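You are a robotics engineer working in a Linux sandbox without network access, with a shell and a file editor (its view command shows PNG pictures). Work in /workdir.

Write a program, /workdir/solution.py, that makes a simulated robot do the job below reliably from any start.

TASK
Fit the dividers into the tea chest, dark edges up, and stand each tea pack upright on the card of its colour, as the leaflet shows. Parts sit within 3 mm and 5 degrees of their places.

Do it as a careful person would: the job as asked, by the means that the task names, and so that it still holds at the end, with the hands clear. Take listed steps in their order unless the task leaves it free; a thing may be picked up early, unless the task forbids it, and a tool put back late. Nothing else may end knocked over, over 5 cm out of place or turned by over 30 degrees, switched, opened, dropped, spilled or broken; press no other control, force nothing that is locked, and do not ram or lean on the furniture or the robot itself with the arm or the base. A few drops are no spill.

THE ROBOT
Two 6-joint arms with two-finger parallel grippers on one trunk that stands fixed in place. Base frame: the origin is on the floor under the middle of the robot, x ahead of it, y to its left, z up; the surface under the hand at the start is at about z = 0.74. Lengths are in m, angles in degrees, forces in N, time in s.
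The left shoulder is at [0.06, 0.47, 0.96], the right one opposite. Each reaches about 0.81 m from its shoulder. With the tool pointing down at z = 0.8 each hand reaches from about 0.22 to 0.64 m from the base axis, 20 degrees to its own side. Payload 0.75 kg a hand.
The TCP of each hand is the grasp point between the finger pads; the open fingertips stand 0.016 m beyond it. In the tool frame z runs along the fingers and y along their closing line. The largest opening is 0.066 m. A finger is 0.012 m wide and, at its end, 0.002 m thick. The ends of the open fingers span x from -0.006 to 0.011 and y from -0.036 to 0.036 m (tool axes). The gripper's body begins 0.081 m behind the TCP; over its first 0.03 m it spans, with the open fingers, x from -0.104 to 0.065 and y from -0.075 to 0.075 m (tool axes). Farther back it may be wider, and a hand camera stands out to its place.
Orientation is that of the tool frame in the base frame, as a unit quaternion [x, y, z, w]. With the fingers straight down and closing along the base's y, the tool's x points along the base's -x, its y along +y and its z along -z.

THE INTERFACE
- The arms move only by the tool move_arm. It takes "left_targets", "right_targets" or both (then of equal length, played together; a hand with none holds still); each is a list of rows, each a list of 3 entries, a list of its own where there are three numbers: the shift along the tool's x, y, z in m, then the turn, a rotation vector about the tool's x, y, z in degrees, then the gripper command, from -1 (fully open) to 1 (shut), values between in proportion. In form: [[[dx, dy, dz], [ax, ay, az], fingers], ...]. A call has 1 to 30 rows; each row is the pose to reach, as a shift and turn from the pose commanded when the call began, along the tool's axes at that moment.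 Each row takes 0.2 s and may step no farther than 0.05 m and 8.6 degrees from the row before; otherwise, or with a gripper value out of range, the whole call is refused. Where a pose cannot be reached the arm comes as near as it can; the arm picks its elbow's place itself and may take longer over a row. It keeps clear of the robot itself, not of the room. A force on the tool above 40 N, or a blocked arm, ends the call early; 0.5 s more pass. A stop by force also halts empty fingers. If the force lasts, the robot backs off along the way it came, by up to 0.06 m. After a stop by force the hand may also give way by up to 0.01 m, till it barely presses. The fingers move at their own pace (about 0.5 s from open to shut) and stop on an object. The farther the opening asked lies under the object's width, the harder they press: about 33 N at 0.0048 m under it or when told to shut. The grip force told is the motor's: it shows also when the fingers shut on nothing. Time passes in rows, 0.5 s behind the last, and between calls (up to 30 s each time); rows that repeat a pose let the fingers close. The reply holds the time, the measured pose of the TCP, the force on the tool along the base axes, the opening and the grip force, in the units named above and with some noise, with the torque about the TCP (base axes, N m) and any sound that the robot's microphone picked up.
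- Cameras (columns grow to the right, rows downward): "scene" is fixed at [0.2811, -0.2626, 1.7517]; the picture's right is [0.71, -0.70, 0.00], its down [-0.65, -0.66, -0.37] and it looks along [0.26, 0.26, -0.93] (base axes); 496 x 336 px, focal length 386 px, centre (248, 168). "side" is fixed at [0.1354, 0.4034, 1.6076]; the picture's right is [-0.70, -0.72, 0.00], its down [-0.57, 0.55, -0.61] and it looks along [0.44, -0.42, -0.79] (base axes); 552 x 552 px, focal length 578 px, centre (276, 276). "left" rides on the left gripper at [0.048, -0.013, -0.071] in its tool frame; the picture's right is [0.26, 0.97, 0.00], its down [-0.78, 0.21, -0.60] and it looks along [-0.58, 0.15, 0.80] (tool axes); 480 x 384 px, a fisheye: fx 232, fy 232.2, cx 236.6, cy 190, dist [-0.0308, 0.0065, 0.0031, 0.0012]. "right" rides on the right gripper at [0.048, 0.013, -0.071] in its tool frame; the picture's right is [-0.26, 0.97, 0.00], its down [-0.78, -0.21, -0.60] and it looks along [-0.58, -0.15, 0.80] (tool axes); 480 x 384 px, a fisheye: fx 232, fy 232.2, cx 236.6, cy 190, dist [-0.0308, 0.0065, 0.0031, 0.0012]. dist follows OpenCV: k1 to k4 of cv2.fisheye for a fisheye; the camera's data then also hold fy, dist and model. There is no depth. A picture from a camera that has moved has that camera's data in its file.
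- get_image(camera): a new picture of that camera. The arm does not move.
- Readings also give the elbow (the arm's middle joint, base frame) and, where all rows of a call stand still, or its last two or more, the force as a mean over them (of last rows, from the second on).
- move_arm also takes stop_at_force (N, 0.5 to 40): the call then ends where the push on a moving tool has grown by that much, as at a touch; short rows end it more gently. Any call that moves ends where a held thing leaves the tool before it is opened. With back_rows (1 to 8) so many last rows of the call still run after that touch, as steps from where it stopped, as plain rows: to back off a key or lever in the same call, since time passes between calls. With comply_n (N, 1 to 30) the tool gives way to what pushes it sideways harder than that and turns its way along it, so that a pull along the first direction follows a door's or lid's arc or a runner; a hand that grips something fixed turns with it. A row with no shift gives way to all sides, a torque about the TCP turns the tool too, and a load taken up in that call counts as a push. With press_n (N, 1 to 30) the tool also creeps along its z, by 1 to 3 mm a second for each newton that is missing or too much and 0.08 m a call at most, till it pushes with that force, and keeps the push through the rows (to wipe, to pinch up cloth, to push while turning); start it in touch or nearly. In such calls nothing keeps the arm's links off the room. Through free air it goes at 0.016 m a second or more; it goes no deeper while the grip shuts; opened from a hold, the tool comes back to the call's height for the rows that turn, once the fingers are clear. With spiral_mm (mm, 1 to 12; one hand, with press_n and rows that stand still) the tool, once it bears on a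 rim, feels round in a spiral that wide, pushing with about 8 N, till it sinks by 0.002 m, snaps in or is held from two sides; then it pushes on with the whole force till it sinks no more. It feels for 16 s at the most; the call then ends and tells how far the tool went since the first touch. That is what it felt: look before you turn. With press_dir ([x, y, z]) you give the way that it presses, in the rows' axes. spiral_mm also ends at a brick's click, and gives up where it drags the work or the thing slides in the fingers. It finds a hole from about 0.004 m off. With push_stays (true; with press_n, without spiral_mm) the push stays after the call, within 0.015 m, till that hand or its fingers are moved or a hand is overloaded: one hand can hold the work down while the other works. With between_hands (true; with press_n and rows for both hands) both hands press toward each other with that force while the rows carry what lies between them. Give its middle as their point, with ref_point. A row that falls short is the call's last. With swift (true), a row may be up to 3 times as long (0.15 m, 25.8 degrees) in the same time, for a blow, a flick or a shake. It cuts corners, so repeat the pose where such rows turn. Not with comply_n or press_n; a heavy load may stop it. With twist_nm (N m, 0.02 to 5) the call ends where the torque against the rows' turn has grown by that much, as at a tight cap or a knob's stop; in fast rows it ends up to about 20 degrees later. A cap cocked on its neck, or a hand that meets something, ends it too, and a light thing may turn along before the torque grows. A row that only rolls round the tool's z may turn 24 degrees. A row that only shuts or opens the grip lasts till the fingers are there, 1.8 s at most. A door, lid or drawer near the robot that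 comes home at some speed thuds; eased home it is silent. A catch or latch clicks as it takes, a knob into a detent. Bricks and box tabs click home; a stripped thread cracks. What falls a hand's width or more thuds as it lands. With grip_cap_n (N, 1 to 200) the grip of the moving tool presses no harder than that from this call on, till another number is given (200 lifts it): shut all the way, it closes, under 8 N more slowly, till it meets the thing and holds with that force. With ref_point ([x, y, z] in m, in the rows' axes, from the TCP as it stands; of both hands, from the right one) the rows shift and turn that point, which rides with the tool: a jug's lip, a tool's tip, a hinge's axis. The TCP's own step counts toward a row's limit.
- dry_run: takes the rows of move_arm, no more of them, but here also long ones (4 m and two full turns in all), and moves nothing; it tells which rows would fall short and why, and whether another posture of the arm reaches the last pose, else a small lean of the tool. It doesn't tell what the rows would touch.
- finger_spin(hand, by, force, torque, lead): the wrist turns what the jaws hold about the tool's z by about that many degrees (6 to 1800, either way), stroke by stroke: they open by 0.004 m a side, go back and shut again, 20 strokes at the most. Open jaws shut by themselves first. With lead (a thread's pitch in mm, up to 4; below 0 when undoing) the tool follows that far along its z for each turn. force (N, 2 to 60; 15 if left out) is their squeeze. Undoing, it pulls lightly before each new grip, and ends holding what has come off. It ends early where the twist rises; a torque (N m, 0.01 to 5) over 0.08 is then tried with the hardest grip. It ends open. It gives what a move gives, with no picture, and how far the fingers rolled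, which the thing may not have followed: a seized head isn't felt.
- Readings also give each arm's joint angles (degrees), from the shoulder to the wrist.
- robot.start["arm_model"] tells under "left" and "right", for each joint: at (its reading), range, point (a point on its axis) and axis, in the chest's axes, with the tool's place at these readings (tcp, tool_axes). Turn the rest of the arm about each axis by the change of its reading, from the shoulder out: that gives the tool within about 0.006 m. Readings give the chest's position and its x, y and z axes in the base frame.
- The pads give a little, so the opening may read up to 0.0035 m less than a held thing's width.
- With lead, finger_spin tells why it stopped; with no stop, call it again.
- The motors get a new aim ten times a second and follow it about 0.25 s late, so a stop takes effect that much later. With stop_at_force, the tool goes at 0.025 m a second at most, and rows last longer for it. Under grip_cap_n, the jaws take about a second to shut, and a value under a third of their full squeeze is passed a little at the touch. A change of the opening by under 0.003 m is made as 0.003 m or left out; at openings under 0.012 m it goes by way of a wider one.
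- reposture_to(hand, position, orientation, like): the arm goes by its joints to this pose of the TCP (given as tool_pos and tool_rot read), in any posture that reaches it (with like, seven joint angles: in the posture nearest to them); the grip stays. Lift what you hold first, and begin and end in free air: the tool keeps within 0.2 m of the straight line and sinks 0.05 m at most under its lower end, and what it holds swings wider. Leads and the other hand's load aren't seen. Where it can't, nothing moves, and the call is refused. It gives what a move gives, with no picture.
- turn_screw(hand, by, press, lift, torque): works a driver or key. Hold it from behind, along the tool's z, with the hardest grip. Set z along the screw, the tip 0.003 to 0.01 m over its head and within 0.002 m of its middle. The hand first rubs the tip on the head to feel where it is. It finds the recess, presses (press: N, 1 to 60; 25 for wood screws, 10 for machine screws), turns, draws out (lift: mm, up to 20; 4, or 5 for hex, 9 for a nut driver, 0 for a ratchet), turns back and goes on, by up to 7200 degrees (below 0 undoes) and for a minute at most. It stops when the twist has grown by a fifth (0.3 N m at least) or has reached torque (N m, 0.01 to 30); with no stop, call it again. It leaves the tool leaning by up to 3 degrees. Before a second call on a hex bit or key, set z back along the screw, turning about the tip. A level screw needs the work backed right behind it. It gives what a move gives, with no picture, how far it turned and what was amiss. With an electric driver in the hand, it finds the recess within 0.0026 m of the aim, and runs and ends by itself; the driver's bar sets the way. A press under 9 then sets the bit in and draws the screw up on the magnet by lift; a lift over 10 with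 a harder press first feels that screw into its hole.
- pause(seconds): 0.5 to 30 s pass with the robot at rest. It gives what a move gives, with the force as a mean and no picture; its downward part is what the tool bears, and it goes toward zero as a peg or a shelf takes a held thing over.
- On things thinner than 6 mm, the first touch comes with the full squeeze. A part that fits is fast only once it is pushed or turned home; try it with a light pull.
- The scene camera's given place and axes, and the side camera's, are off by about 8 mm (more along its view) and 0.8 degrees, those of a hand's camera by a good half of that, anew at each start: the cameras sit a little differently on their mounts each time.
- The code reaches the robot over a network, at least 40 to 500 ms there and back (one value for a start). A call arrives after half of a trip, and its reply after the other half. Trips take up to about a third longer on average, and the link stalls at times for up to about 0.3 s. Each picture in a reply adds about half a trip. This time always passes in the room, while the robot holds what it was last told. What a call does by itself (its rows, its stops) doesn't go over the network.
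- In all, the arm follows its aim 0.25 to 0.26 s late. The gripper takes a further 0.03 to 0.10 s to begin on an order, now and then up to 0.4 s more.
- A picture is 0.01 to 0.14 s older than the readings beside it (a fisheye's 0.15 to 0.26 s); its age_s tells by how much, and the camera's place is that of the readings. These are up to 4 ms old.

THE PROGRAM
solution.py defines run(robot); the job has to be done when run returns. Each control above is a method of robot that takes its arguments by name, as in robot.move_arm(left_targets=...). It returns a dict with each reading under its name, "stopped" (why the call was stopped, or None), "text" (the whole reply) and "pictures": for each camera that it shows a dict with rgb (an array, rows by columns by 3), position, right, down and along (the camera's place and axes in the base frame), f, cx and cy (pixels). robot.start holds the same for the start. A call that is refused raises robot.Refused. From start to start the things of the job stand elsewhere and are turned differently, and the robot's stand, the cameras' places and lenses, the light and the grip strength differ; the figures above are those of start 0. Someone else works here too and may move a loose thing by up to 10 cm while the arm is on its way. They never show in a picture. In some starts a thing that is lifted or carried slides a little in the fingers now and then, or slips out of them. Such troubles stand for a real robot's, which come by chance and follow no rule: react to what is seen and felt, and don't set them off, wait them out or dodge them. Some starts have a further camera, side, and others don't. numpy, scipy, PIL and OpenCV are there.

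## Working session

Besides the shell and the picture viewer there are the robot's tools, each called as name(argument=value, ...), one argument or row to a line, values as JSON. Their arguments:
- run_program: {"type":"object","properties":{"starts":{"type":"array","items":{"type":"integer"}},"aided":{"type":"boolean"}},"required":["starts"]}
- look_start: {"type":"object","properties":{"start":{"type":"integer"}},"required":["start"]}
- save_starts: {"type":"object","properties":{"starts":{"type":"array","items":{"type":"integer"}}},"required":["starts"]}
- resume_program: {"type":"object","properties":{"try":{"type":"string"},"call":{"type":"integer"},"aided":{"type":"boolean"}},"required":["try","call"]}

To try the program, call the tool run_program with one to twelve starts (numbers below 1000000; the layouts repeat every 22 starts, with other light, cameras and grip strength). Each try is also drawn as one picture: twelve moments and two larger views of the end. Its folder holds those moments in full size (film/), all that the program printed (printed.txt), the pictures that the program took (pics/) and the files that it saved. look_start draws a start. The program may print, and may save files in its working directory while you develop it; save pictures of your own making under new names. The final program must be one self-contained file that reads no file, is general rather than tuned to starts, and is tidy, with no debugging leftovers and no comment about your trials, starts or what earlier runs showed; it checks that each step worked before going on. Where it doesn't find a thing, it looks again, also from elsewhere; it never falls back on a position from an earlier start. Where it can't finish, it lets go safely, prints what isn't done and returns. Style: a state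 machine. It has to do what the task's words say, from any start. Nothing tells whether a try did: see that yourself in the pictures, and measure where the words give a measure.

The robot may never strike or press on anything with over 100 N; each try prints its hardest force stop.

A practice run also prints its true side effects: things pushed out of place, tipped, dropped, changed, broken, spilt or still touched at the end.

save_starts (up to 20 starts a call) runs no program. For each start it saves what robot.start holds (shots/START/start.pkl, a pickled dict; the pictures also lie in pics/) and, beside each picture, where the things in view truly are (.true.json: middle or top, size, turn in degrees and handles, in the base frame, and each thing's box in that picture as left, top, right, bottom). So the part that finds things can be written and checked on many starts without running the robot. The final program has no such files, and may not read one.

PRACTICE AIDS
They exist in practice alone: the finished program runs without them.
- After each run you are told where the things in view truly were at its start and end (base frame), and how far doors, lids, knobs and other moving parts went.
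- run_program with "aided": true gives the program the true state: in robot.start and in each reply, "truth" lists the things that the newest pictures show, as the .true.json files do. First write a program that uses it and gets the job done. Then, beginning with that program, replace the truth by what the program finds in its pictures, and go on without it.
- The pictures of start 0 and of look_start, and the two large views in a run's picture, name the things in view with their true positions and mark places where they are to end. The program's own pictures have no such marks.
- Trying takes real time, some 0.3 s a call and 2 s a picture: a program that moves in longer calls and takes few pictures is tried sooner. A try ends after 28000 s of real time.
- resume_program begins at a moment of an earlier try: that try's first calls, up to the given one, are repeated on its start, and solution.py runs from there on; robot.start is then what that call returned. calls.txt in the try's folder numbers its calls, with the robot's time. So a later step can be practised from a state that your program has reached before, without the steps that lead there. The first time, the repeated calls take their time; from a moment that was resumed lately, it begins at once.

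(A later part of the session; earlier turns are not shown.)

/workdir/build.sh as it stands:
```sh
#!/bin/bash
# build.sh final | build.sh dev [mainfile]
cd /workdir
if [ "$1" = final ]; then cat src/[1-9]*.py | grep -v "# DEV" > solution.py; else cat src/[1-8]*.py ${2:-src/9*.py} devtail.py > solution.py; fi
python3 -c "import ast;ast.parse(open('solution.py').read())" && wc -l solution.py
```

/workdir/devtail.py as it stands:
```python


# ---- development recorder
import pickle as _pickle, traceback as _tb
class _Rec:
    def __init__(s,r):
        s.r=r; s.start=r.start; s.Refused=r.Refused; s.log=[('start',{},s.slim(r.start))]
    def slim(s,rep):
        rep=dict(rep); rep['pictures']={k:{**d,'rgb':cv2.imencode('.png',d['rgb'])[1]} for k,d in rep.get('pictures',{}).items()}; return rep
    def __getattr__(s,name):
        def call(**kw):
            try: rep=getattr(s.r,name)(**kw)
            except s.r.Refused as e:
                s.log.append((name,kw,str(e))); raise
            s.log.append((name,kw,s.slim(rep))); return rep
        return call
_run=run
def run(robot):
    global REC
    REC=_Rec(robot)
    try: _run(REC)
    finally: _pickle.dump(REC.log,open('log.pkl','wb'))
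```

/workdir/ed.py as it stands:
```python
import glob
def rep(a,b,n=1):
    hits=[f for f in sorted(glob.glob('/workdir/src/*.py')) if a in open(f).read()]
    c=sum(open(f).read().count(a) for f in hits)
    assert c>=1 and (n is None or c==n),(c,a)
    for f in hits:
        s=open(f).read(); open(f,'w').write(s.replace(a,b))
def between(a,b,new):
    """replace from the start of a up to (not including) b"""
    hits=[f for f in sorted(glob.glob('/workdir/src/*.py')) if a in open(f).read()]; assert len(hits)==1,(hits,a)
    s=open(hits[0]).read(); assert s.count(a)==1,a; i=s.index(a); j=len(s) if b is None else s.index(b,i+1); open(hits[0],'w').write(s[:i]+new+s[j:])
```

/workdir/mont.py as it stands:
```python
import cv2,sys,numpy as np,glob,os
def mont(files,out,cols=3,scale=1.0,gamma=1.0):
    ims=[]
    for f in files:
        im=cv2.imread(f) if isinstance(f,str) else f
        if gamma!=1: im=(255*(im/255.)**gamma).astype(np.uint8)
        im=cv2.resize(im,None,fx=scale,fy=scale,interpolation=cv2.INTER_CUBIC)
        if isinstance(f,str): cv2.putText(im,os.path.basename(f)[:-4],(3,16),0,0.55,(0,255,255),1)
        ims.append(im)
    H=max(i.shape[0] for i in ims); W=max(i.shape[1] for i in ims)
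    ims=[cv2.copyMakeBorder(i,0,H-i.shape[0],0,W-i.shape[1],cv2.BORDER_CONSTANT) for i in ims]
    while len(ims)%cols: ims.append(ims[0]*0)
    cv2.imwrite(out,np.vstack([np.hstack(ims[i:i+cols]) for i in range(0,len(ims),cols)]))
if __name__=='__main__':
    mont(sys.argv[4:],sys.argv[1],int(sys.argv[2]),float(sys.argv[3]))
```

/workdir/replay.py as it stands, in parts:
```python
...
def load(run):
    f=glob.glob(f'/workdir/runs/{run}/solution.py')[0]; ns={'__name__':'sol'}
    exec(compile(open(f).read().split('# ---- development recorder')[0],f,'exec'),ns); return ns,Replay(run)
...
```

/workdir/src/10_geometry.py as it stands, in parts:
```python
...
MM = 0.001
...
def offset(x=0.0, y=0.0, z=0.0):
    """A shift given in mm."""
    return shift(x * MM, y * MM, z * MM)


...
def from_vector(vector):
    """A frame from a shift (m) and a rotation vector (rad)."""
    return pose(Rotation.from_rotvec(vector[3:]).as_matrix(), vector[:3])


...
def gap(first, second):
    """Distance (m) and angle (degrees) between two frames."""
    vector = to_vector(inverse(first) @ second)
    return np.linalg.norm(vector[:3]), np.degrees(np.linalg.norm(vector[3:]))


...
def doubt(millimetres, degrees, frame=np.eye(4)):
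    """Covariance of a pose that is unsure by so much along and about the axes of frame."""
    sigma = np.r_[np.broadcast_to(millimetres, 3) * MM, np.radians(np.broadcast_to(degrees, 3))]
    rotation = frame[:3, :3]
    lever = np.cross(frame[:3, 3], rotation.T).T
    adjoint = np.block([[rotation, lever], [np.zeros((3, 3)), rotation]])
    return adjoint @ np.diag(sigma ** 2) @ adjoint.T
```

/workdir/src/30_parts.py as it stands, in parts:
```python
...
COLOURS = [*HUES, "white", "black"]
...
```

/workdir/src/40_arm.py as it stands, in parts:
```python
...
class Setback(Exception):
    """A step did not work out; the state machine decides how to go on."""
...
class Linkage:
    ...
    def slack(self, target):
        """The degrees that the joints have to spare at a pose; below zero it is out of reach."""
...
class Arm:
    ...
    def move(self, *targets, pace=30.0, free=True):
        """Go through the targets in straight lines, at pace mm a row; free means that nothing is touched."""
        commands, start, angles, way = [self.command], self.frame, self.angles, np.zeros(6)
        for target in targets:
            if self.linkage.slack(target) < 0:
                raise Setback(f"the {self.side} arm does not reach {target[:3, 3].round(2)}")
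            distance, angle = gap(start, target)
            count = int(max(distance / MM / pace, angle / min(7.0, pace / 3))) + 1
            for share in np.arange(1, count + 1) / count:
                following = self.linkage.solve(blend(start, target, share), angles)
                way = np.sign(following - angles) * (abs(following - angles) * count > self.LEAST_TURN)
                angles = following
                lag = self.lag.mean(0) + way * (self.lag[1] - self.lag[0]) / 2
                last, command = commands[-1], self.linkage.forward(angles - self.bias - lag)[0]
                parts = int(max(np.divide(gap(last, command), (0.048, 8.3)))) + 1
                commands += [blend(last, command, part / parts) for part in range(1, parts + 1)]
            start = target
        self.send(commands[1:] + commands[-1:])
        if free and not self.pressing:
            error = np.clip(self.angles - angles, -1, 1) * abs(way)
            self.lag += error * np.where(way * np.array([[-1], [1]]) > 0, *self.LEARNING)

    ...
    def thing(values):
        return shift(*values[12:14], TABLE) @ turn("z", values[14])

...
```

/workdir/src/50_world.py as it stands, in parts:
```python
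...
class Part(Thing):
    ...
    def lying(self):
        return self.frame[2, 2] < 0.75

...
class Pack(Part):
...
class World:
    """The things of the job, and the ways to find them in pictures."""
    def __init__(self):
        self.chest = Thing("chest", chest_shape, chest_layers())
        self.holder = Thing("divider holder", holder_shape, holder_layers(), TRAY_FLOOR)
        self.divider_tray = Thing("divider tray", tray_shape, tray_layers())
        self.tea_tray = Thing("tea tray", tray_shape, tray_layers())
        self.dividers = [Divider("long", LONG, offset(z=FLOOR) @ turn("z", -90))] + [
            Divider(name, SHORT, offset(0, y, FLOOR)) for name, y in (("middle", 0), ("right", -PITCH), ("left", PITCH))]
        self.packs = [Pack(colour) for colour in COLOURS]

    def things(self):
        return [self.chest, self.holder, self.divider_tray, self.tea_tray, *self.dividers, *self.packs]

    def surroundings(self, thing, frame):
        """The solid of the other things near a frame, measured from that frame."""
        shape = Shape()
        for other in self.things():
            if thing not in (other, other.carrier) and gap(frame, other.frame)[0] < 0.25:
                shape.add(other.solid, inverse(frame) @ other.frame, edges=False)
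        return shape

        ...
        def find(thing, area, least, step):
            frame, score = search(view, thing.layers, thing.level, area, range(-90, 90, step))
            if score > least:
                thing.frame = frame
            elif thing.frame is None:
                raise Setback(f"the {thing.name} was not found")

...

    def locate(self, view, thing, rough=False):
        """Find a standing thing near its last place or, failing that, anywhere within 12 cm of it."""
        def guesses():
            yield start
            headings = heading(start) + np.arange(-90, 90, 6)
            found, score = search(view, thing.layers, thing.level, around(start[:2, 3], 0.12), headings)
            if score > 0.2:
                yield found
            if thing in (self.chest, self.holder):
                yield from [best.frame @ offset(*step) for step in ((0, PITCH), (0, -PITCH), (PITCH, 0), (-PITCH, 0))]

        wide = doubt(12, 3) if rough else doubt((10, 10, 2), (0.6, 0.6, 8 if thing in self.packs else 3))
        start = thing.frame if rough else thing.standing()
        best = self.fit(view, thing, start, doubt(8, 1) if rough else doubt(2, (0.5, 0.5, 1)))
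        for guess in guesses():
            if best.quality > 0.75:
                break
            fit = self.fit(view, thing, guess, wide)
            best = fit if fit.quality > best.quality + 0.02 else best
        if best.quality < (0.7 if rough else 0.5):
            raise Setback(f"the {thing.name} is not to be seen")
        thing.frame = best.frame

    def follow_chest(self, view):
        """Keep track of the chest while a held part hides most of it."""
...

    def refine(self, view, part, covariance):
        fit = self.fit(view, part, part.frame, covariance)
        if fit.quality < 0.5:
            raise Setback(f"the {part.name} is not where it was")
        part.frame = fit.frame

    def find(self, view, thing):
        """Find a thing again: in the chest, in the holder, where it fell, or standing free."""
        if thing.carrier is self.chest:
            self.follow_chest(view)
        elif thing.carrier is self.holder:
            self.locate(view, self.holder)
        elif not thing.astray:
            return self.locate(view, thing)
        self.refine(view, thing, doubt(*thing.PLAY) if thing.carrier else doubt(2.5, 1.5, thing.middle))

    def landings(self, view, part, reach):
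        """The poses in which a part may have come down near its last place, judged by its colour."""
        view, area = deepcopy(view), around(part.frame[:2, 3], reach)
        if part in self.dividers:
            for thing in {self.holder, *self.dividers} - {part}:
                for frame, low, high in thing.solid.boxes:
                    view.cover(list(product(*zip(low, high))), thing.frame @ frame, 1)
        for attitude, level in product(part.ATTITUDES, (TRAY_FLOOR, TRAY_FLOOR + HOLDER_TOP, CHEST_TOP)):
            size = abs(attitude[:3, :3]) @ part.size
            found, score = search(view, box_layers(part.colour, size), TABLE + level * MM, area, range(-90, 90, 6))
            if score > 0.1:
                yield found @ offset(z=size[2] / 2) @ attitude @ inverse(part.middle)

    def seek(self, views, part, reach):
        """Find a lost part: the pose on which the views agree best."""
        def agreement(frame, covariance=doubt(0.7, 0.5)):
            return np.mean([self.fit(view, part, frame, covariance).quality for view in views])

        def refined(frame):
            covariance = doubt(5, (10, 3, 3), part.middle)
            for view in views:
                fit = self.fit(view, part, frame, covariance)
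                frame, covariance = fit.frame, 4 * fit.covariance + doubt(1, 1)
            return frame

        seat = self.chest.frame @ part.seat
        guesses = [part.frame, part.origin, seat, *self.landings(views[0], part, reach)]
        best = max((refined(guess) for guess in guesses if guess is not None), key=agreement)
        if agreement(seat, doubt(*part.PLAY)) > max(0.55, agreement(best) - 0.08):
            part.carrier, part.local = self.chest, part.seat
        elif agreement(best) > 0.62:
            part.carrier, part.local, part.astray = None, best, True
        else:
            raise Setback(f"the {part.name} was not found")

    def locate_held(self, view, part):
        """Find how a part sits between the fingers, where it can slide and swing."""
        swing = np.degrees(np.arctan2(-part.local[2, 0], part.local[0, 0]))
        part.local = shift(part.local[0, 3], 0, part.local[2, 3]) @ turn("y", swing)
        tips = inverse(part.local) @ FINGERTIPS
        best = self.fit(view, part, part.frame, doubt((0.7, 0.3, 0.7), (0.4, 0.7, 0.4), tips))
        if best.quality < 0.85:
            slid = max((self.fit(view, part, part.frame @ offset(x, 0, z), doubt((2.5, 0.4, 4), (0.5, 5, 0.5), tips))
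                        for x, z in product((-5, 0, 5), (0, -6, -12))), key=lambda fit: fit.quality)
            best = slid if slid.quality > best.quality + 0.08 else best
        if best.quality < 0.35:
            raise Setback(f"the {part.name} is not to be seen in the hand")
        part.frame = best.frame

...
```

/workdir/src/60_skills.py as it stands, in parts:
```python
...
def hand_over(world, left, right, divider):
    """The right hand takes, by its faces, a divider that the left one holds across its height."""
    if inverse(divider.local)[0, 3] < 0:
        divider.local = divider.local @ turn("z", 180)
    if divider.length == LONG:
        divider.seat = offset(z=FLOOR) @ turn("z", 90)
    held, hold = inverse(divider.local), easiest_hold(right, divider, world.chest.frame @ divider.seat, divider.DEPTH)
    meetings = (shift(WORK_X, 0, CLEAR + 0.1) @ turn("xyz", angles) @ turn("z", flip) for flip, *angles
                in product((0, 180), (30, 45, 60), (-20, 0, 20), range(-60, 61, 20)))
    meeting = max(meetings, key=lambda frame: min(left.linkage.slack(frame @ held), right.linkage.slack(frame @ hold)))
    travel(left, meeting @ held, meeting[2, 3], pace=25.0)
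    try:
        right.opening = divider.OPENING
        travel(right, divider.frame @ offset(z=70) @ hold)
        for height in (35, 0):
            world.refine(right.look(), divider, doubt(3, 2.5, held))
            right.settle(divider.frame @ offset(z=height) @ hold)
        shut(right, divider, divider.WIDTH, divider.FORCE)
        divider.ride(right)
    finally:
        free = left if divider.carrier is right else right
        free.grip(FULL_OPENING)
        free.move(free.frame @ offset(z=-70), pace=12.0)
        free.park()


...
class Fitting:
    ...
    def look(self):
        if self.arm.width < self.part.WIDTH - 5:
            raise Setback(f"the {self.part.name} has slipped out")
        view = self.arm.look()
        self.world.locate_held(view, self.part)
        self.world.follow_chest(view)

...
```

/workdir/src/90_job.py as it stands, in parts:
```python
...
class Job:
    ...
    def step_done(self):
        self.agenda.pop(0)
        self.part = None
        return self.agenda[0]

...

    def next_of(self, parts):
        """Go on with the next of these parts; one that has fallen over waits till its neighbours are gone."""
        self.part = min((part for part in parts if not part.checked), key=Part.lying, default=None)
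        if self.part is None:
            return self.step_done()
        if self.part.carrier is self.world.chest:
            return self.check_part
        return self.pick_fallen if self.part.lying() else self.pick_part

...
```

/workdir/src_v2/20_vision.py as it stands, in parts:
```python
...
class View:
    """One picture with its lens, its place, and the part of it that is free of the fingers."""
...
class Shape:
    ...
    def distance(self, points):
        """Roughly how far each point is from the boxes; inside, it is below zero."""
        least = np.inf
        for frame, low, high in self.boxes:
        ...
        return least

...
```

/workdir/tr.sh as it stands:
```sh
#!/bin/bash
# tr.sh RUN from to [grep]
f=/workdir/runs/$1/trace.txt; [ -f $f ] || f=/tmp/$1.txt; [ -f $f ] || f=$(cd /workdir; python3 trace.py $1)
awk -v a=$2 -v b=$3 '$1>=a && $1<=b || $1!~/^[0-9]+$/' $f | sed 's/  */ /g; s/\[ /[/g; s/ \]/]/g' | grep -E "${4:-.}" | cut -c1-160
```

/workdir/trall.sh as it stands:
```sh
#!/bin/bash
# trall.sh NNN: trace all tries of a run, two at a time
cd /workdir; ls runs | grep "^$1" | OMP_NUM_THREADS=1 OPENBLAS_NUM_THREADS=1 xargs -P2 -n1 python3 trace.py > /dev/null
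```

run_program(
  starts=[8,5,7,15,20,30],
  aided=true,
)

```text
start 8: the program ran to its end; ended at 653 s after 348 calls; force stops 0; side effects: none; picture: runs/024_start8/film.png
truly, at the start (base frame, m): long divider middle [0.613, 0.272, 0.773], turned -93.0 degrees; short divider middle [0.433, 0.28, 0.773], turned -93.0 degrees; short divider middle [0.493, 0.278, 0.773], turned -93.0 degrees; short divider middle [0.553, 0.275, 0.773], turned -93.0 degrees; black tea pack middle [0.525, -0.371, 0.785], turned -91.0 degrees; blue tea pack middle [0.428, -0.204, 0.785], turned -95.0 degrees; green tea pack middle [0.63, -0.293, 0.785], turned -95.0 degrees; yellow tea pack middle [0.423, -0.368, 0.785], turned -92.0 degrees; red tea pack middle [0.53, -0.207, 0.785], turned -94.0 degrees; orange tea pack middle [0.632, -0.211, 0.785], turned -93.0 degrees; purple tea pack middle [0.426, -0.286, 0.785], turned -90.0 degrees; white tea pack middle [0.528, -0.289, 0.785], turned -89.0 degrees; tea chest middle [0.493, 0.007, 0.77], turned -92.0 degrees; tea tray middle [0.528, -0.289, 0.746], turned -92.0 degrees; divider holder middle [0.523, 0.276, 0.753], turned -93.0 degrees; divider tray middle [0.543, 0.275, 0.746], turned -93.0 degrees
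truly, at the end (base frame, m): long divider middle [0.491, 0.006, 0.774], turned 98.0 degrees; short divider middle [0.484, 0.054, 0.774], turned 8.0 degrees; short divider middle [0.497, -0.041, 0.774], turned -172.0 degrees; short divider middle [0.491, 0.006, 0.774], turned 8.0 degrees; black tea pack middle [0.52, 0.081, 0.792], turned -81.0 degrees; blue tea pack middle [0.531, 0.036, 0.814], turned -82.0 degrees; green tea pack middle [0.63, -0.293, 0.785], turned -95.0 degrees; yellow tea pack middle [0.423, -0.368, 0.785], turned -92.0 degrees; red tea pack middle [0.53, -0.207, 0.785], turned -94.0 degrees; orange tea pack middle [0.632, -0.211, 0.785], turned -93.0 degrees; purple tea pack middle [0.426, -0.286, 0.785], turned -90.0 degrees; white tea pack middle [0.528, -0.289, 0.785], turned -89.0 degrees; cocoa drink box middle [0.165, -0.777, 0.757], turned 0.0 degrees; raisin box middle [0.29, -0.781, 0.75], turned -4.0 degrees; cheese pack middle [0.405, -0.785, 0.75], turned -1.0 degrees; breakfast tray middle [0.465, 0.779, 0.749], turned -92.0 degrees
fit_part: drop0 long divider
fit_part: the long divider does not go home
fit_part: drop1 right divider
fit_part: drop2 blue pack
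seek_part: the blue pack was not found
seek_part: the blue pack was not found
seek_part: the blue pack was not found
seek_part: the blue pack was not found
Not done: the blue pack is not in its place.
Not done: the green pack is not in its place.
Not done: the yellow pack is not in its place.
Not done: the red pack is not in its place.
Not done: the orange pack is not in its place.
Not done: the purple pack is not in its place.
Not done: the white pack is not in its place.

start 5: the program ran to its end; ended at 653 s after 376 calls; force stops 0; side effects: none; picture: runs/024_start5/film.png
truly, at the start (base frame, m): long divider middle [0.648, 0.236, 0.773], turned -96.0 degrees; short divider middle [0.469, 0.255, 0.773], turned -96.0 degrees; short divider middle [0.529, 0.248, 0.773], turned -96.0 degrees; short divider middle [0.588, 0.242, 0.773], turned -96.0 degrees; black tea pack middle [0.507, -0.425, 0.785], turned -95.0 degrees; blue tea pack middle [0.423, -0.251, 0.785], turned -99.0 degrees; green tea pack middle [0.617, -0.354, 0.785], turned -99.0 degrees; yellow tea pack middle [0.406, -0.414, 0.785], turned -96.0 degrees; red tea pack middle [0.525, -0.262, 0.785], turned -98.0 degrees; orange tea pack middle [0.626, -0.273, 0.785], turned -97.0 degrees; purple tea pack middle [0.414, -0.333, 0.785], turned -94.0 degrees; white tea pack middle [0.516, -0.343, 0.785], turned -93.0 degrees; tea tray middle [0.516, -0.343, 0.746], turned -96.0 degrees; tea chest middle [0.502, -0.045, 0.77], turned -96.0 degrees; divider holder middle [0.559, 0.245, 0.753], turned -96.0 degrees; divider tray middle [0.578, 0.243, 0.746], turned -96.0 degrees
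truly, at the end (base frame, m): long divider middle [0.504, -0.038, 0.774], turned -98.0 degrees; short divider middle [0.51, 0.009, 0.774], turned 172.0 degrees; short divider middle [0.498, -0.086, 0.774], turned 172.0 degrees; short divider middle [0.504, -0.039, 0.774], turned -8.0 degrees; black tea pack middle [0.555, -0.008, 0.816], turned -8.0 degrees; blue tea pack middle [0.427, -0.252, 0.785], turned -97.0 degrees; green tea pack middle [0.617, -0.354, 0.785], turned -99.0 degrees; yellow tea pack middle [0.406, -0.414, 0.785], turned -96.0 degrees; red tea pack middle [0.525, -0.262, 0.785], turned -98.0 degrees; orange tea pack middle [0.626, -0.273, 0.785], turned -97.0 degrees; purple tea pack middle [0.414, -0.333, 0.785], turned -94.0 degrees; white tea pack middle [0.516, -0.343, 0.785], turned -93.0 degrees; raisin box middle [0.244, -0.817, 0.75], turned -8.0 degrees; cocoa drink box middle [0.12, -0.804, 0.757], turned -4.0 degrees; cheese pack middle [0.358, -0.829, 0.75], turned -5.0 degrees; breakfast tray middle [0.529, 0.726, 0.749], turned -96.0 degrees
fit_part: drop0 long divider
fit_part: drop0 right divider
pick_part: the left divider is not where it was
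pick_fallen: the right divider is not where it was
fit_part: drop2 black pack
fit_part: the blue pack is not to be seen in the hand
fit_part: the blue pack is not to be seen in the hand
fit_part: the blue pack is not to be seen in the hand
fit_part: the blue pack is not to be seen in the hand
Not done: the black pack is not in its place.
Not done: the blue pack is not in its place.
Not done: the green pack is not in its place.
Not done: the yellow pack is not in its place.
Not done: the red pack is not in its place.
Not done: the orange pack is not in its place.
Not done: the purple pack is not in its place.
Not done: the white pack is not in its place.

start 7: the program ran to its end; ended at 823 s after 504 calls; force stops 0; side effects: none; picture: runs/024_start7/film.png
truly, at the start (base frame, m): long divider middle [0.696, 0.295, 0.773], turned -100.0 degrees; short divider middle [0.518, 0.327, 0.773], turned -100.0 degrees; short divider middle [0.578, 0.317, 0.773], turned -100.0 degrees; short divider middle [0.637, 0.306, 0.773], turned -100.0 degrees; black tea pack middle [0.507, -0.354, 0.785], turned -99.0 degrees; blue tea pack middle [0.436, -0.174, 0.785], turned -103.0 degrees; green tea pack middle [0.622, -0.291, 0.785], turned -103.0 degrees; yellow tea pack middle [0.407, -0.335, 0.785], turned -100.0 degrees; red tea pack middle [0.537, -0.192, 0.785], turned -102.0 degrees; orange tea pack middle [0.637, -0.21, 0.785], turned -101.0 degrees; purple tea pack middle [0.422, -0.255, 0.785], turned -98.0 degrees; white tea pack middle [0.496, -0.276, 0.785], turned 18.0 degrees; tea chest middle [0.53, 0.025, 0.77], turned -100.0 degrees; divider holder middle [0.607, 0.311, 0.753], turned -100.0 degrees; divider tray middle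 [0.627, 0.308, 0.746], turned -100.0 degrees
truly, at the end (base frame, m): long divider middle [0.527, 0.027, 0.774], turned 98.0 degrees; short divider middle [0.52, 0.075, 0.774], turned 8.0 degrees; short divider middle [0.533, -0.021, 0.774], turned 8.0 degrees; short divider middle [0.527, 0.028, 0.774], turned 8.0 degrees; black tea pack middle [0.556, 0.102, 0.792], turned 99.0 degrees; blue tea pack middle [0.433, -0.196, 0.761], turned -51.0 degrees; green tea pack middle [0.622, -0.291, 0.785], turned -103.0 degrees; yellow tea pack middle [0.299, -0.183, 0.772], turned -99.0 degrees; red tea pack middle [0.478, 0.093, 0.792], turned -83.0 degrees; orange tea pack middle [0.575, -0.04, 0.792], turned -83.0 degrees; purple tea pack middle [0.422, -0.257, 0.785], turned -99.0 degrees; white tea pack middle [0.496, -0.276, 0.785], turned 18.0 degrees; raisin box middle [0.217, -0.726, 0.75], turned -12.0 degrees; cocoa drink box middle [0.094, -0.704, 0.757], turned -8.0 degrees; cheese pack middle [0.33, -0.746, 0.75], turned -9.0 degrees
fit_part: drop0 long divider
pick_part: the middle divider is not where it was
fit_part: drop1 middle divider
fit_part: drop0 blue pack
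fit_part: drop1 yellow pack
seek_part: the yellow pack was not found
seek_part: the yellow pack was not found
pick_part: the orange pack is not to be seen
seek_part: the orange pack was not found
seek_part: the orange pack was not found
seek_part: the orange pack was not found
seek_part: the orange pack was not found
Not done: the blue pack is not in its place.
Not done: the orange pack is not in its place.
Not done: the purple pack is not in its place.
Not done: the white pack is not in its place.

start 15: the program ran to its end; ended at 663 s after 421 calls; force stops 0; side effects: none; picture: runs/024_start15/film.png
truly, at the start (base frame, m): long divider middle [0.63, 0.308, 0.773], turned -91.0 degrees; short divider middle [0.45, 0.31, 0.773], turned -91.0 degrees; short divider middle [0.51, 0.309, 0.773], turned -91.0 degrees; short divider middle [0.57, 0.308, 0.773], turned -91.0 degrees; black tea pack middle [0.53, -0.398, 0.785], turned -92.0 degrees; blue tea pack middle [0.437, -0.229, 0.785], turned -96.0 degrees; green tea pack middle [0.636, -0.322, 0.785], turned -96.0 degrees; yellow tea pack middle [0.428, -0.393, 0.785], turned -93.0 degrees; red tea pack middle [0.539, -0.235, 0.785], turned -95.0 degrees; orange tea pack middle [0.64, -0.24, 0.785], turned -94.0 degrees; purple tea pack middle [0.432, -0.311, 0.785], turned -91.0 degrees; white tea pack middle [0.541, -0.325, 0.785], turned 96.0 degrees; tea chest middle [0.505, -0.019, 0.77], turned -93.0 degrees; tea tray middle [0.534, -0.316, 0.746], turned -93.0 degrees
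truly, at the end (base frame, m): long divider middle [0.504, -0.016, 0.774], turned -89.0 degrees; short divider middle [0.504, 0.032, 0.774], turned 1.0 degrees; short divider middle [0.505, -0.063, 0.774], turned 1.0 degrees; short divider middle [0.504, -0.016, 0.774], turned 0.0 degrees; black tea pack middle [0.542, 0.057, 0.792], turned -90.0 degrees; blue tea pack middle [0.542, 0.009, 0.792], turned -89.0 degrees; green tea pack middle [0.636, -0.322, 0.785], turned -96.0 degrees; yellow tea pack middle [0.428, -0.393, 0.785], turned -93.0 degrees; red tea pack middle [0.539, -0.234, 0.785], turned -95.0 degrees; orange tea pack middle [0.64, -0.24, 0.785], turned -94.0 degrees; purple tea pack middle [0.432, -0.311, 0.785], turned -91.0 degrees; white tea pack middle [0.541, -0.325, 0.785], turned 96.0 degrees; cocoa drink box middle [0.163, -0.797, 0.757], turned -1.0 degrees; raisin box middle [0.288, -0.804, 0.75], turned -5.0 degrees; cheese pack middle [0.402, -0.81, 0.75], turned -2.0 degrees; breakfast tray middle [0.491, 0.752, 0.749], turned -93.0 degrees
fit_part: drop0 long divider
pick_fallen: the left arm stopped: stopped in row 5 (left hand): the held thing left the tool; the commanded pose is now the measured one
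pick_part: the middle divider is not where it was
fit_part: drop1 middle divider
fit_part: drop0 blue pack
pick_part: the right arm stopped: out of reach
back_off: the right arm does not reach [ 0.42 -0.01  1.  ]
back_off: the right arm does not reach [ 0.42 -0.01  1.  ]
back_off: the right arm does not reach [ 0.42 -0.01  1.  ]
back_off: the right arm does not reach [ 0.42 -0.01  1.  ]
Not done: the green pack is not in its place.
Not done: the yellow pack is not in its place.
Not done: the red pack is not in its place.
Not done: the orange pack is not in its place.
Not done: the purple pack is not in its place.
Not done: the white pack is not in its place.

start 20: the program ran to its end; ended at 750 s after 446 calls; force stops 0; side effects: none; picture: runs/024_start20/film.png
truly, at the start (base frame, m): long divider middle [0.654, 0.265, 0.773], turned -94.0 degrees; short divider middle [0.474, 0.279, 0.773], turned -94.0 degrees; short divider middle [0.534, 0.274, 0.773], turned -94.0 degrees; short divider middle [0.594, 0.27, 0.773], turned -94.0 degrees; black tea pack middle [0.515, -0.41, 0.785], turned -95.0 degrees; blue tea pack middle [0.432, -0.236, 0.785], turned -99.0 degrees; green tea pack middle [0.626, -0.34, 0.785], turned -99.0 degrees; yellow tea pack middle [0.414, -0.399, 0.785], turned -96.0 degrees; red tea pack middle [0.533, -0.247, 0.785], turned -98.0 degrees; orange tea pack middle [0.635, -0.259, 0.785], turned -97.0 degrees; purple tea pack middle [0.423, -0.317, 0.785], turned -94.0 degrees; white tea pack middle [0.524, -0.329, 0.785], turned -93.0 degrees; tea chest middle [0.513, -0.031, 0.77], turned -96.0 degrees; tea tray middle [0.524, -0.329, 0.746], turned -96.0 degrees
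truly, at the end (base frame, m): long divider middle [0.513, -0.026, 0.774], turned 87.0 degrees; short divider middle [0.516, 0.022, 0.774], turned 177.0 degrees; short divider middle [0.511, -0.074, 0.774], turned -3.0 degrees; short divider middle [0.513, -0.026, 0.774], turned -3.0 degrees; black tea pack middle [0.555, 0.059, 0.816], turned -93.0 degrees; blue tea pack middle [0.553, -0.004, 0.792], turned -93.0 degrees; green tea pack middle [0.55, -0.052, 0.792], turned -93.0 degrees; yellow tea pack middle [0.414, -0.399, 0.785], turned -96.0 degrees; red tea pack middle [0.533, -0.247, 0.785], turned -98.0 degrees; orange tea pack middle [0.635, -0.259, 0.785], turned -97.0 degrees; purple tea pack middle [0.423, -0.317, 0.785], turned -94.0 degrees; white tea pack middle [0.524, -0.329, 0.785], turned -93.0 degrees; raisin box middle [0.249, -0.801, 0.75], turned -8.0 degrees; cocoa drink box middle [0.125, -0.787, 0.757], turned -4.0 degrees; cheese pack middle [0.364, -0.814, 0.75], turned -5.0 degrees; breakfast tray middle [0.545, 0.741, 0.749], turned -96.0 degrees
fit_part: drop0 long divider
fit_part: drop0 left divider
change_hands: the left divider is not where it was
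change_hands: the left divider is not where it was
fit_part: drop2 black pack
seek_part: the black pack was not found
seek_part: the black pack was not found
seek_part: the black pack was not found
fit_part: drop0 blue pack
pick_part: the right arm stopped: out of reach
back_off: the right arm does not reach [ 0.49 -0.07  1.  ]
back_off: the right arm does not reach [ 0.49 -0.07  1.  ]
back_off: the right arm does not reach [ 0.49 -0.07  1.  ]
back_off: the right arm does not reach [ 0.49 -0.07  1.  ]
Not done: the black pack is not in its place.
Not done: the yellow pack is not in its place.
Not done: the red pack is not in its place.
Not done: the orange pack is not in its place.
Not done: the purple pack is not in its place.
Not done: the white pack is not in its place.

start 30: the program ran to its end; ended at 198 s after 112 calls; force stops 0; side effects: none; picture: runs/024_start30/film.png
truly, at the start (base frame, m): long divider middle [0.612, 0.272, 0.773], turned -93.0 degrees; short divider middle [0.433, 0.28, 0.773], turned -93.0 degrees; short divider middle [0.493, 0.278, 0.773], turned -93.0 degrees; short divider middle [0.553, 0.275, 0.773], turned -93.0 degrees; black tea pack middle [0.525, -0.371, 0.785], turned -91.0 degrees; blue tea pack middle [0.429, -0.204, 0.785], turned -95.0 degrees; green tea pack middle [0.63, -0.293, 0.785], turned -95.0 degrees; yellow tea pack middle [0.423, -0.368, 0.785], turned -92.0 degrees; red tea pack middle [0.53, -0.207, 0.785], turned -94.0 degrees; orange tea pack middle [0.632, -0.211, 0.785], turned -93.0 degrees; purple tea pack middle [0.426, -0.286, 0.785], turned -90.0 degrees; white tea pack middle [0.528, -0.289, 0.785], turned -89.0 degrees; tea chest middle [0.493, 0.007, 0.77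], turned -92.0 degrees; divider holder middle [0.523, 0.276, 0.753], turned -93.0 degrees; tea tray middle [0.528, -0.289, 0.746], turned -92.0 degrees; divider tray middle [0.543, 0.275, 0.746], turned -93.0 degrees
truly, at the end (base frame, m): long divider middle [0.566, 0.297, 0.785], turned -86.0 degrees; short divider middle [0.433, 0.28, 0.773], turned -93.0 degrees; short divider middle [0.493, 0.278, 0.773], turned -93.0 degrees; short divider middle [0.55, 0.275, 0.773], turned -93.0 degrees; black tea pack middle [0.525, -0.371, 0.785], turned -91.0 degrees; blue tea pack middle [0.429, -0.204, 0.785], turned -95.0 degrees; green tea pack middle [0.63, -0.293, 0.785], turned -95.0 degrees; yellow tea pack middle [0.423, -0.368, 0.785], turned -92.0 degrees; red tea pack middle [0.53, -0.207, 0.785], turned -94.0 degrees; orange tea pack middle [0.632, -0.211, 0.785], turned -93.0 degrees; purple tea pack middle [0.426, -0.286, 0.785], turned -90.0 degrees; white tea pack middle [0.528, -0.289, 0.785], turned -89.0 degrees; cocoa drink box middle [0.166, -0.777, 0.757], turned 0.0 degrees; raisin box middle [0.29, -0.781, 0.75], turned -4.0 degrees; cheese pack middle [0.405, -0.785, 0.75], turned -1.0 degrees; breakfast tray middle [0.464, 0.779, 0.749], turned -92.0 degrees
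fit_part: drop0 long divider
seek_part: the long divider was not found
seek_part: the long divider was not found
seek_part: the long divider was not found
seek_part: the long divider was not found
Not done: the long divider is not in its place.
Not done: the middle divider is not in its place.
Not done: the right divider is not in its place.
Not done: the left divider is not in its place.
Not done: the black pack is not in its place.
Not done: the blue pack is not in its place.
Not done: the green pack is not in its place.
Not done: the yellow pack is not in its place.
Not done: the red pack is not in its place.
Not done: the orange pack is not in its place.
Not done: the purple pack is not in its place.
Not done: the white pack is not in its place.
```

```bash
cd /workdir && ./trall.sh 024; for s in 5 8 20 30; do echo == $s; grep -E "SOUGHT|PRINT [a-z]" runs/024_start$s/trace.txt | sed 's/ divider//g; s/PRINT //g;s/  */ /g' | cut -c1-75 | tr '\n' ';' ; echo; done
```

```text
== 5
 78 fit_part: drop0 long; 87 SOUGHT [0.94, 0.92, 0.96] None [557. 271. 763.] up [ 1. -0.08 -0.02]; 171 fit_part: drop0 right; 180 SOUGHT [0.86, 0.8, 0.83] None [460. 280. 762.] up [-0.99 0.11 0.01]; 182 pick_part: the left is not where it was; 191 SOUGHT [0.93, 0.56, 0.79] None [394. 280. 745.] up [ 0.02 -0.01 1. ]; 221 pick_fallen: the right is not where it was; 230 SOUGHT [0.65, 0.77, 0.69] None [447. 282. 762.] up [-1. 0.09 0.02]; 302 fit_part: drop2 black pack; 311 SOUGHT [0.83, 0.89, 0.83] None [351. 49. 812.] up [ 0.43 -0.9 0.01]; 334 fit_part: the blue pack is not to be seen in the hand; 350 fit_part: the blue pack is not to be seen in the hand; 354 fit_part: the blue pack is not to be seen in the hand; 358 fit_part: the blue pack is not to be seen in the hand;
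== 8
 63 fit_part: drop0 long; 72 SOUGHT [0.76, 0.8, 0.92] None [603. 262. 762.] up [-1. 0.05 0.01]; 110 fit_part: the long does not go home; 180 fit_part: drop1 right; 189 SOUGHT [0.67, 0.91, 0.79] None [417. 108. 747.] up [0.6 0.78 0.14]; 298 fit_part: drop2 blue pack; 307 seek_part: the blue pack was not found; 316 seek_part: the blue pack was not found; 325 seek_part: the blue pack was not found; 334 seek_part: the blue pack was not found;
== 20
 83 fit_part: drop0 long; 92 SOUGHT [0.95, 0.95, 0.96] None [580. 300. 764.] up [ 1. -0.06 -0.02]; 205 fit_part: drop0 left; 214 SOUGHT [0.64, 0.89, 0.92] None [429. 283. 763.] up [ 1. -0.02 0.01]; 229 change_hands: the left is not where it was; 237 change_hands: the left is not where it was; 313 fit_part: drop2 black pack; 322 seek_part: the black pack was not found; 331 seek_part: the black pack was not found; 340 seek_part: the black pack was not found; 349 SOUGHT [0.84, 0.9, 0.88] None [372. 104. 832.] up [ 0.01 -0.86 -0.51]; 361 fit_part: drop0 blue pack; 370 SOUGHT [0.84, 0.85, 0.96] None [ 424. -232. 741.] up [-0.01 -0.01 1. ]; 433 pick_part: the right arm stopped: out of reach; 433 back_off: the right arm does not reach [ 0.49 -0.07 1. ]; 433 back_off: the right arm does not reach [ 0.49 -0.07 1. ]; 433 back_off: the right arm does not reach [ 0.49 -0.07 1. ]; 433 back_off: the right arm does not reach [ 0.49 -0.07 1. ];
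== 30
 64 fit_part: drop0 long; 73 seek_part: the long was not found; 82 seek_part: the long was not found; 91 seek_part: the long was not found; 100 seek_part: the long was not found;
```

```bash
cd /workdir && python3 - <<'E'
import cv2,numpy as np,glob
ims=[]
for r,i in ((5,334),(5,350),(8,303),(8,305),(20,229),(20,237),(30,69),(30,71)):
    f=max(f for f in glob.glob(f'/tmp/tr/024_start{r}/*.jpg') if int(f[-8:-4])<=i) if r in(5,20) else None
    if f: im=cv2.imread(f)
    else:
        import pickle; L=pickle.load(open(f'runs/024_start{r}/log.pkl','rb')); im=cv2.imdecode(list(L[i][2]['pictures'].values())[0]['rgb'],1)[:,:,::-1]
    ims.append(cv2.resize(im,(400,320),interpolation=3))
cv2.imwrite('v/m.png',np.vstack([np.hstack(ims[:4]),np.hstack(ims[4:])]))
E
./tr.sh 024_start5 320 350 "fit blue|FEEL|SLID"| cut -c1-125 | sed 's/ divider//; s/\] \[[^]]*\] w=/] w=/' | awk '{k=$1 $2; if (c[k]++<1) print}' | head -30
```

```text
 323 fit blue pack q=0.85 n=130 d= [0.6 -0.3 -0.3] [-0.19 -0.36 -0.19]
 328 fit blue pack q=0.34 n=115 d= [-0.5 0. 1.6] [-0.14 -1.12 -0.32]
 328 SLID blue pack [1. 0.8 1.7] [0.71 -3.3 0.21]
 333 FEEL r [371. 5. 855.] err [0.9 1.5 2.6] w=34.0 F=[-0.8, 0.3, 10.6] at [1.1 1.7 36.8] [0.12 -0.13 -0.06]
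 334 fit blue pack q=0.30 n=110 d= [0.8 -0.2 -0.1] [0.12 -1.68 0.08]
 335 FEEL r [372. 7. 857.] err [-0.1 -0.2 -0.4] w=33.8 F=[-1.7, -2.5, 4.5] at [1. 1.1 36.5] [-0.39 -0.02 -0.07]
 338 fit blue pack q=0.32 n=130 d= [1.2 -0.1 -0.] [0.13 -1.94 -0.02]
 338 SLID blue pack [7.4 -0. -7.7] [0.05 -8.36 0.01]
 342 fit blue pack q=0.40 n=102 d= [-0. -0. -0.2] [-0.02 0.37 -0.25]
 347 FEEL r [376. 6. 862.] err [-0.8 -1. -1.] w=33.8 F=[0.2, -1.2, 0.7] at [-1.1 -1.3 33.2] [-0.22 0.24 0.03]
 348 fit blue pack q=0.35 n=96 d= [0. 0. -0.] [-0.01 -0.12 -0.22]
 349 FEEL r [376. 6. 833.] err [1.6 1.2 13.9] w=34.0 F=[-2.1, -1.6, 14.0] at [2.3 2.1 18.8] [0.66 -0.51 -0.11
 350 fit blue pack q=0.00 n=55 d= [-0.1 0. -0.] [-0.01 -0.04 -0.]
```

View /workdir/v/m.png

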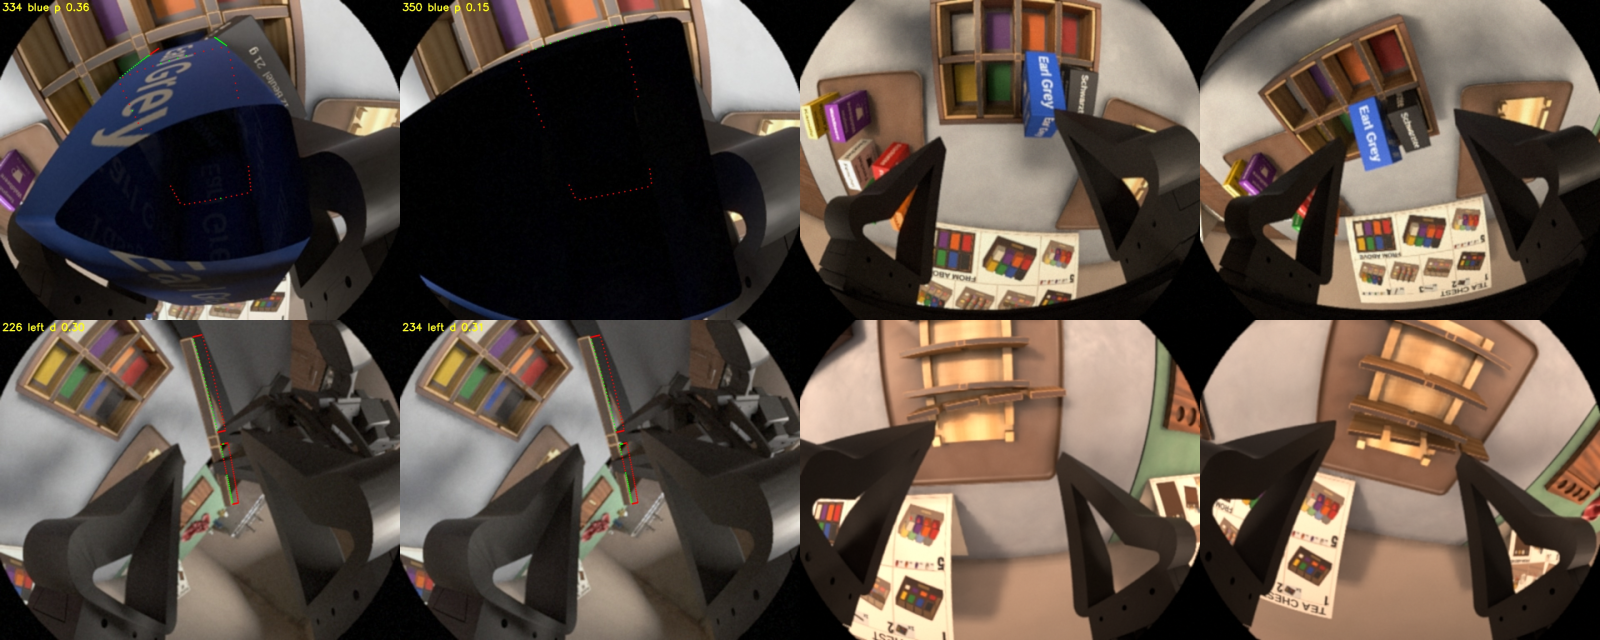

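```bash
cd /workdir && mkdir -p /tmp/seek && cat > seeks.py <<'E'
"""collect seek cases: seeks.py RUN"""
import sys,pickle,replay,lib
from lib import np
run=sys.argv[1]; ns,rob=replay.load(run); ns['print']=lambda *a:None; out=[]
f=ns['World'].seek
def seek(w,views,part,reach):
    out.append(dict(run=run,i=rob.i,name=part.name,reach=reach,k=w.things().index(part),origin=part.origin,seat=part.seat,frames=[t.frame for t in w.things()],order=[p.colour for p in w.packs],views=[{**v.__dict__,'rgb':v.rgb.astype(np.float16)} for v in views],truth=[t for l in rob.log[rob.i-4:rob.i+1] for t in (l[2].get('truth') or [])]))
    f(w,views,part,reach)
ns['World'].seek=seek
try: ns['run'](rob)
except replay.Done: pass
pickle.dump(out,open(f'/tmp/seek/{run}.pkl','wb'))
E
ls runs | grep -E "^02[34]" | OMP_NUM_THREADS=1 OPENBLAS_NUM_THREADS=1 xargs -P2 -n1 python3 seeks.py
python3 - <<'E'
from ed import *
rep('''    def locate(self, view, thing, rough''','''    def fit_widely(self, view, thing, frame, covariance, starts):
        """The best of several fits that start from poses scattered by the covariance."""
        steps = self.random.multivariate_normal(np.zeros(6), covariance, starts)
        fits = (self.fit(view, thing, frame @ from_vector(step), covariance / 4) for step in steps)
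        return max(fits, key=lambda fit: fit.quality)

    def locate(self, view, thing, rough''')
rep('''        self.packs = [Pack(colour) for colour in COLOURS]
''','''        self.packs = [Pack(colour) for colour in COLOURS]
        self.random = np.random.default_rng(0)
''')
between('    def refine(self','    def landings','''    def find(self, view, thing):
        """Find a thing again: standing free, in the chest, in the holder, or astray."""
        if thing.carrier is None and not thing.astray:
            return self.locate(view, thing)
        if thing.carrier is self.chest:
            self.follow_chest(view)
        if thing.carrier is self.holder:
            self.locate(view, self.holder)
        seated = thing.carrier in (self.chest, self.holder)
        fit = self.fit(view, thing, thing.frame, doubt(*thing.PLAY) if seated else doubt(2, 1.5, thing.middle))
        if not seated and fit.quality < 0.6:
            fit = self.fit_widely(view, thing, thing.frame, doubt(4, 3, thing.middle), 12)
        if fit.quality < 0.5:
            raise Setback(f"the {thing.name} is not where it was")
        thing.frame = fit.frame

''')
rep('world.refine(right.look(), divider, doubt(3, 2.5, held))','world.find(right.look(), divider)')
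between('    def seek(self','    def locate_held','''    def seek(self, views, part, reach):
        """Find a lost part: the pose on which the views agree best, and where no other part is."""
        def agreement(frame, covariance=doubt(0.7, 0.5)):
            if self.surroundings(part, frame @ part.middle).distance(np.zeros(3)) < 0.2 * part.WIDTH * MM:
                return 0.0
            return np.mean([self.fit(view, part, frame, covariance).quality for view in views])

        def refined(frame):
            covariance = doubt(5, (10, 3, 3), part.middle)
            for view in views:
                fit = self.fit(view, part, frame, covariance)
                frame, covariance = fit.frame, 4 * fit.covariance + doubt(1, 1)
            return agreement(frame), frame

        seat = self.chest.frame @ part.seat
        guesses = [part.frame, part.origin, seat, *self.landings(views[0], part, reach)]
        found = [refined(guess) for guess in guesses if guess is not None]
        for view, rank in product(2 * views, (0, 1, 2)):
            found.sort(key=lambda entry: -entry[0])
            quality, best = found[0]
            if quality < 0.75:
                found.append(refined(self.fit_widely(view, part, found[rank][1], doubt(12, 10, part.middle), 10).frame))
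        self.dev = quality  # DEV
        if agreement(seat, doubt(*part.PLAY)) > max(0.55, quality - 0.08):
            part.carrier, part.local = self.chest, part.seat
        elif quality > 0.62:
            part.carrier, part.local, part.astray = None, best, True
        else:
            raise Setback(f"the {part.name} was not found")

''')
rep('self.surroundings(part, frame @ part.middle).distance','self.surroundings(part, frame @ part.middle @ offset(15)).distance')
E
cat > t_seek.py <<'E'
import os; os.environ['OMP_NUM_THREADS']=os.environ['OPENBLAS_NUM_THREADS']='1'
from lib import *
import glob
from multiprocessing import Pool
def one(d):
    w=World(); w.packs=[next(p for p in w.packs if p.colour==c) for c in d['order']]
    for t,F in zip(w.things(),d['frames']): t.frame=F
    part=w.things()[d['k']]; part.origin=d['origin']; part.seat=d['seat']; V=[]
    for x in d['views']:
        v=View.__new__(View); v.__dict__=x; v.rgb=v.rgb.astype(np.float32); V.append(v)
    t0=time.time(); tag=f"{d['run'][:3]}-{d['run'][9:]} {d['i']} {d['name']}"
    try: w.seek(V,part,d['reach'])
    except Setback: return 0,f'{tag} LOST {w.dev:.2f} {time.time()-t0:.0f}s'
    c=(part.frame@part.middle)[:3,3]; T=[t for t in d['truth'] if t['name'].endswith(('divider','tea pack'))]
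    t=min(T,key=lambda t:np.linalg.norm(c-t['centre'])); e=np.linalg.norm(c-t['centre'])*1e3; tilt=np.degrees(np.arccos(min(1,part.frame[2,2])))
    return e<12 and abs(tilt-t['tilt'])<6 and w.dev>.75,f"{tag} {w.dev:.2f} err {e:.0f} tilt {tilt:.0f}/{t['tilt']} {t['name'][:6]} {time.time()-t0:.0f}s"
R=Pool(2).map(one,[d for f in sorted(glob.glob('/tmp/seek/*.pkl')) for d in pickle.load(open(f,'rb'))],1); print(sum(r[0] for r in R),'good of',len(R))
for r in R:
    if not r[0]: print(r[1])
E
python3 t_seek.py
```

```text
Still running in the background as job /tmp/bash_jobs.1000/961f73057012 (pid 6984).
```

```bash
cat /tmp/bash_jobs.1000/961f73057012/std{out,err} | sed 's/ divider//' | tail -40
```

```text
23 good of 48
023-13 87 long 0.75 err 5 tilt 90/90 long d 26s
023-3 132 middle 0.85 err 3 tilt 99/90 short  5s
023-8 194 left 0.72 err 4 tilt 96/90 short  17s
023-8 213 left 0.74 err 5 tilt 99/90 short  21s
024-15 184 middle 0.75 err 15 tilt 128/90 short  21s
024-20 322 black pack 0.85 err 3 tilt 122/58 black  6s
024-20 331 black pack 0.86 err 3 tilt 121/58 black  4s
024-20 340 black pack 0.73 err 6 tilt 48/58 black  16s
024-20 349 black pack 0.87 err 7 tilt 120/58 black  7s
024-30 73 long 0.62 err 4 tilt 0/0 long d 23s
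024-30 82 long LOST 0.57 26s
024-30 91 long LOST 0.53 24s
024-30 100 long LOST 0.52 26s
024-5 230 right 0.70 err 5 tilt 98/90 short  20s
024-7 160 middle 0.72 err 7 tilt 91/90 short  24s
024-7 376 yellow pack LOST 0.53 15s
024-7 385 yellow pack LOST 0.58 15s
024-7 394 yellow pack LOST 0.52 14s
024-7 463 orange pack LOST 0.47 14s
024-7 472 orange pack LOST 0.40 17s
024-7 481 orange pack LOST 0.45 17s
024-7 490 orange pack LOST 0.45 15s
024-8 72 long 0.72 err 7 tilt 89/90 long d 25s
024-8 325 blue pack 0.67 err 15 tilt 41/45 blue t 19s
024-8 334 blue pack 0.70 err 7 tilt 41/45 blue t 21s
```

```bash
cd /workdir && python3 - <<'E'
from ed import *
rep('            if quality < 0.75:\n                found','            if quality < 0.8:\n                found')
rep('            if self.linkage.slack(target) < 0:\n','            if target is not self.frame and self.linkage.slack(target) < 0:\n')
between('    def next_of','        if self.part is None:\n            return self.step_done()','''    def next_of(self, parts):
        """Go on with the next of these parts; one that lies away from the chest waits till its neighbours are gone."""
        def waits(part):
            return part.lying() and gap(part.frame, self.world.chest.frame)[0] > 0.17

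        self.part = min((part for part in parts if not part.checked), key=waits, default=None)
''')
E
./build.sh dev
```

```text
1676 solution.py
```

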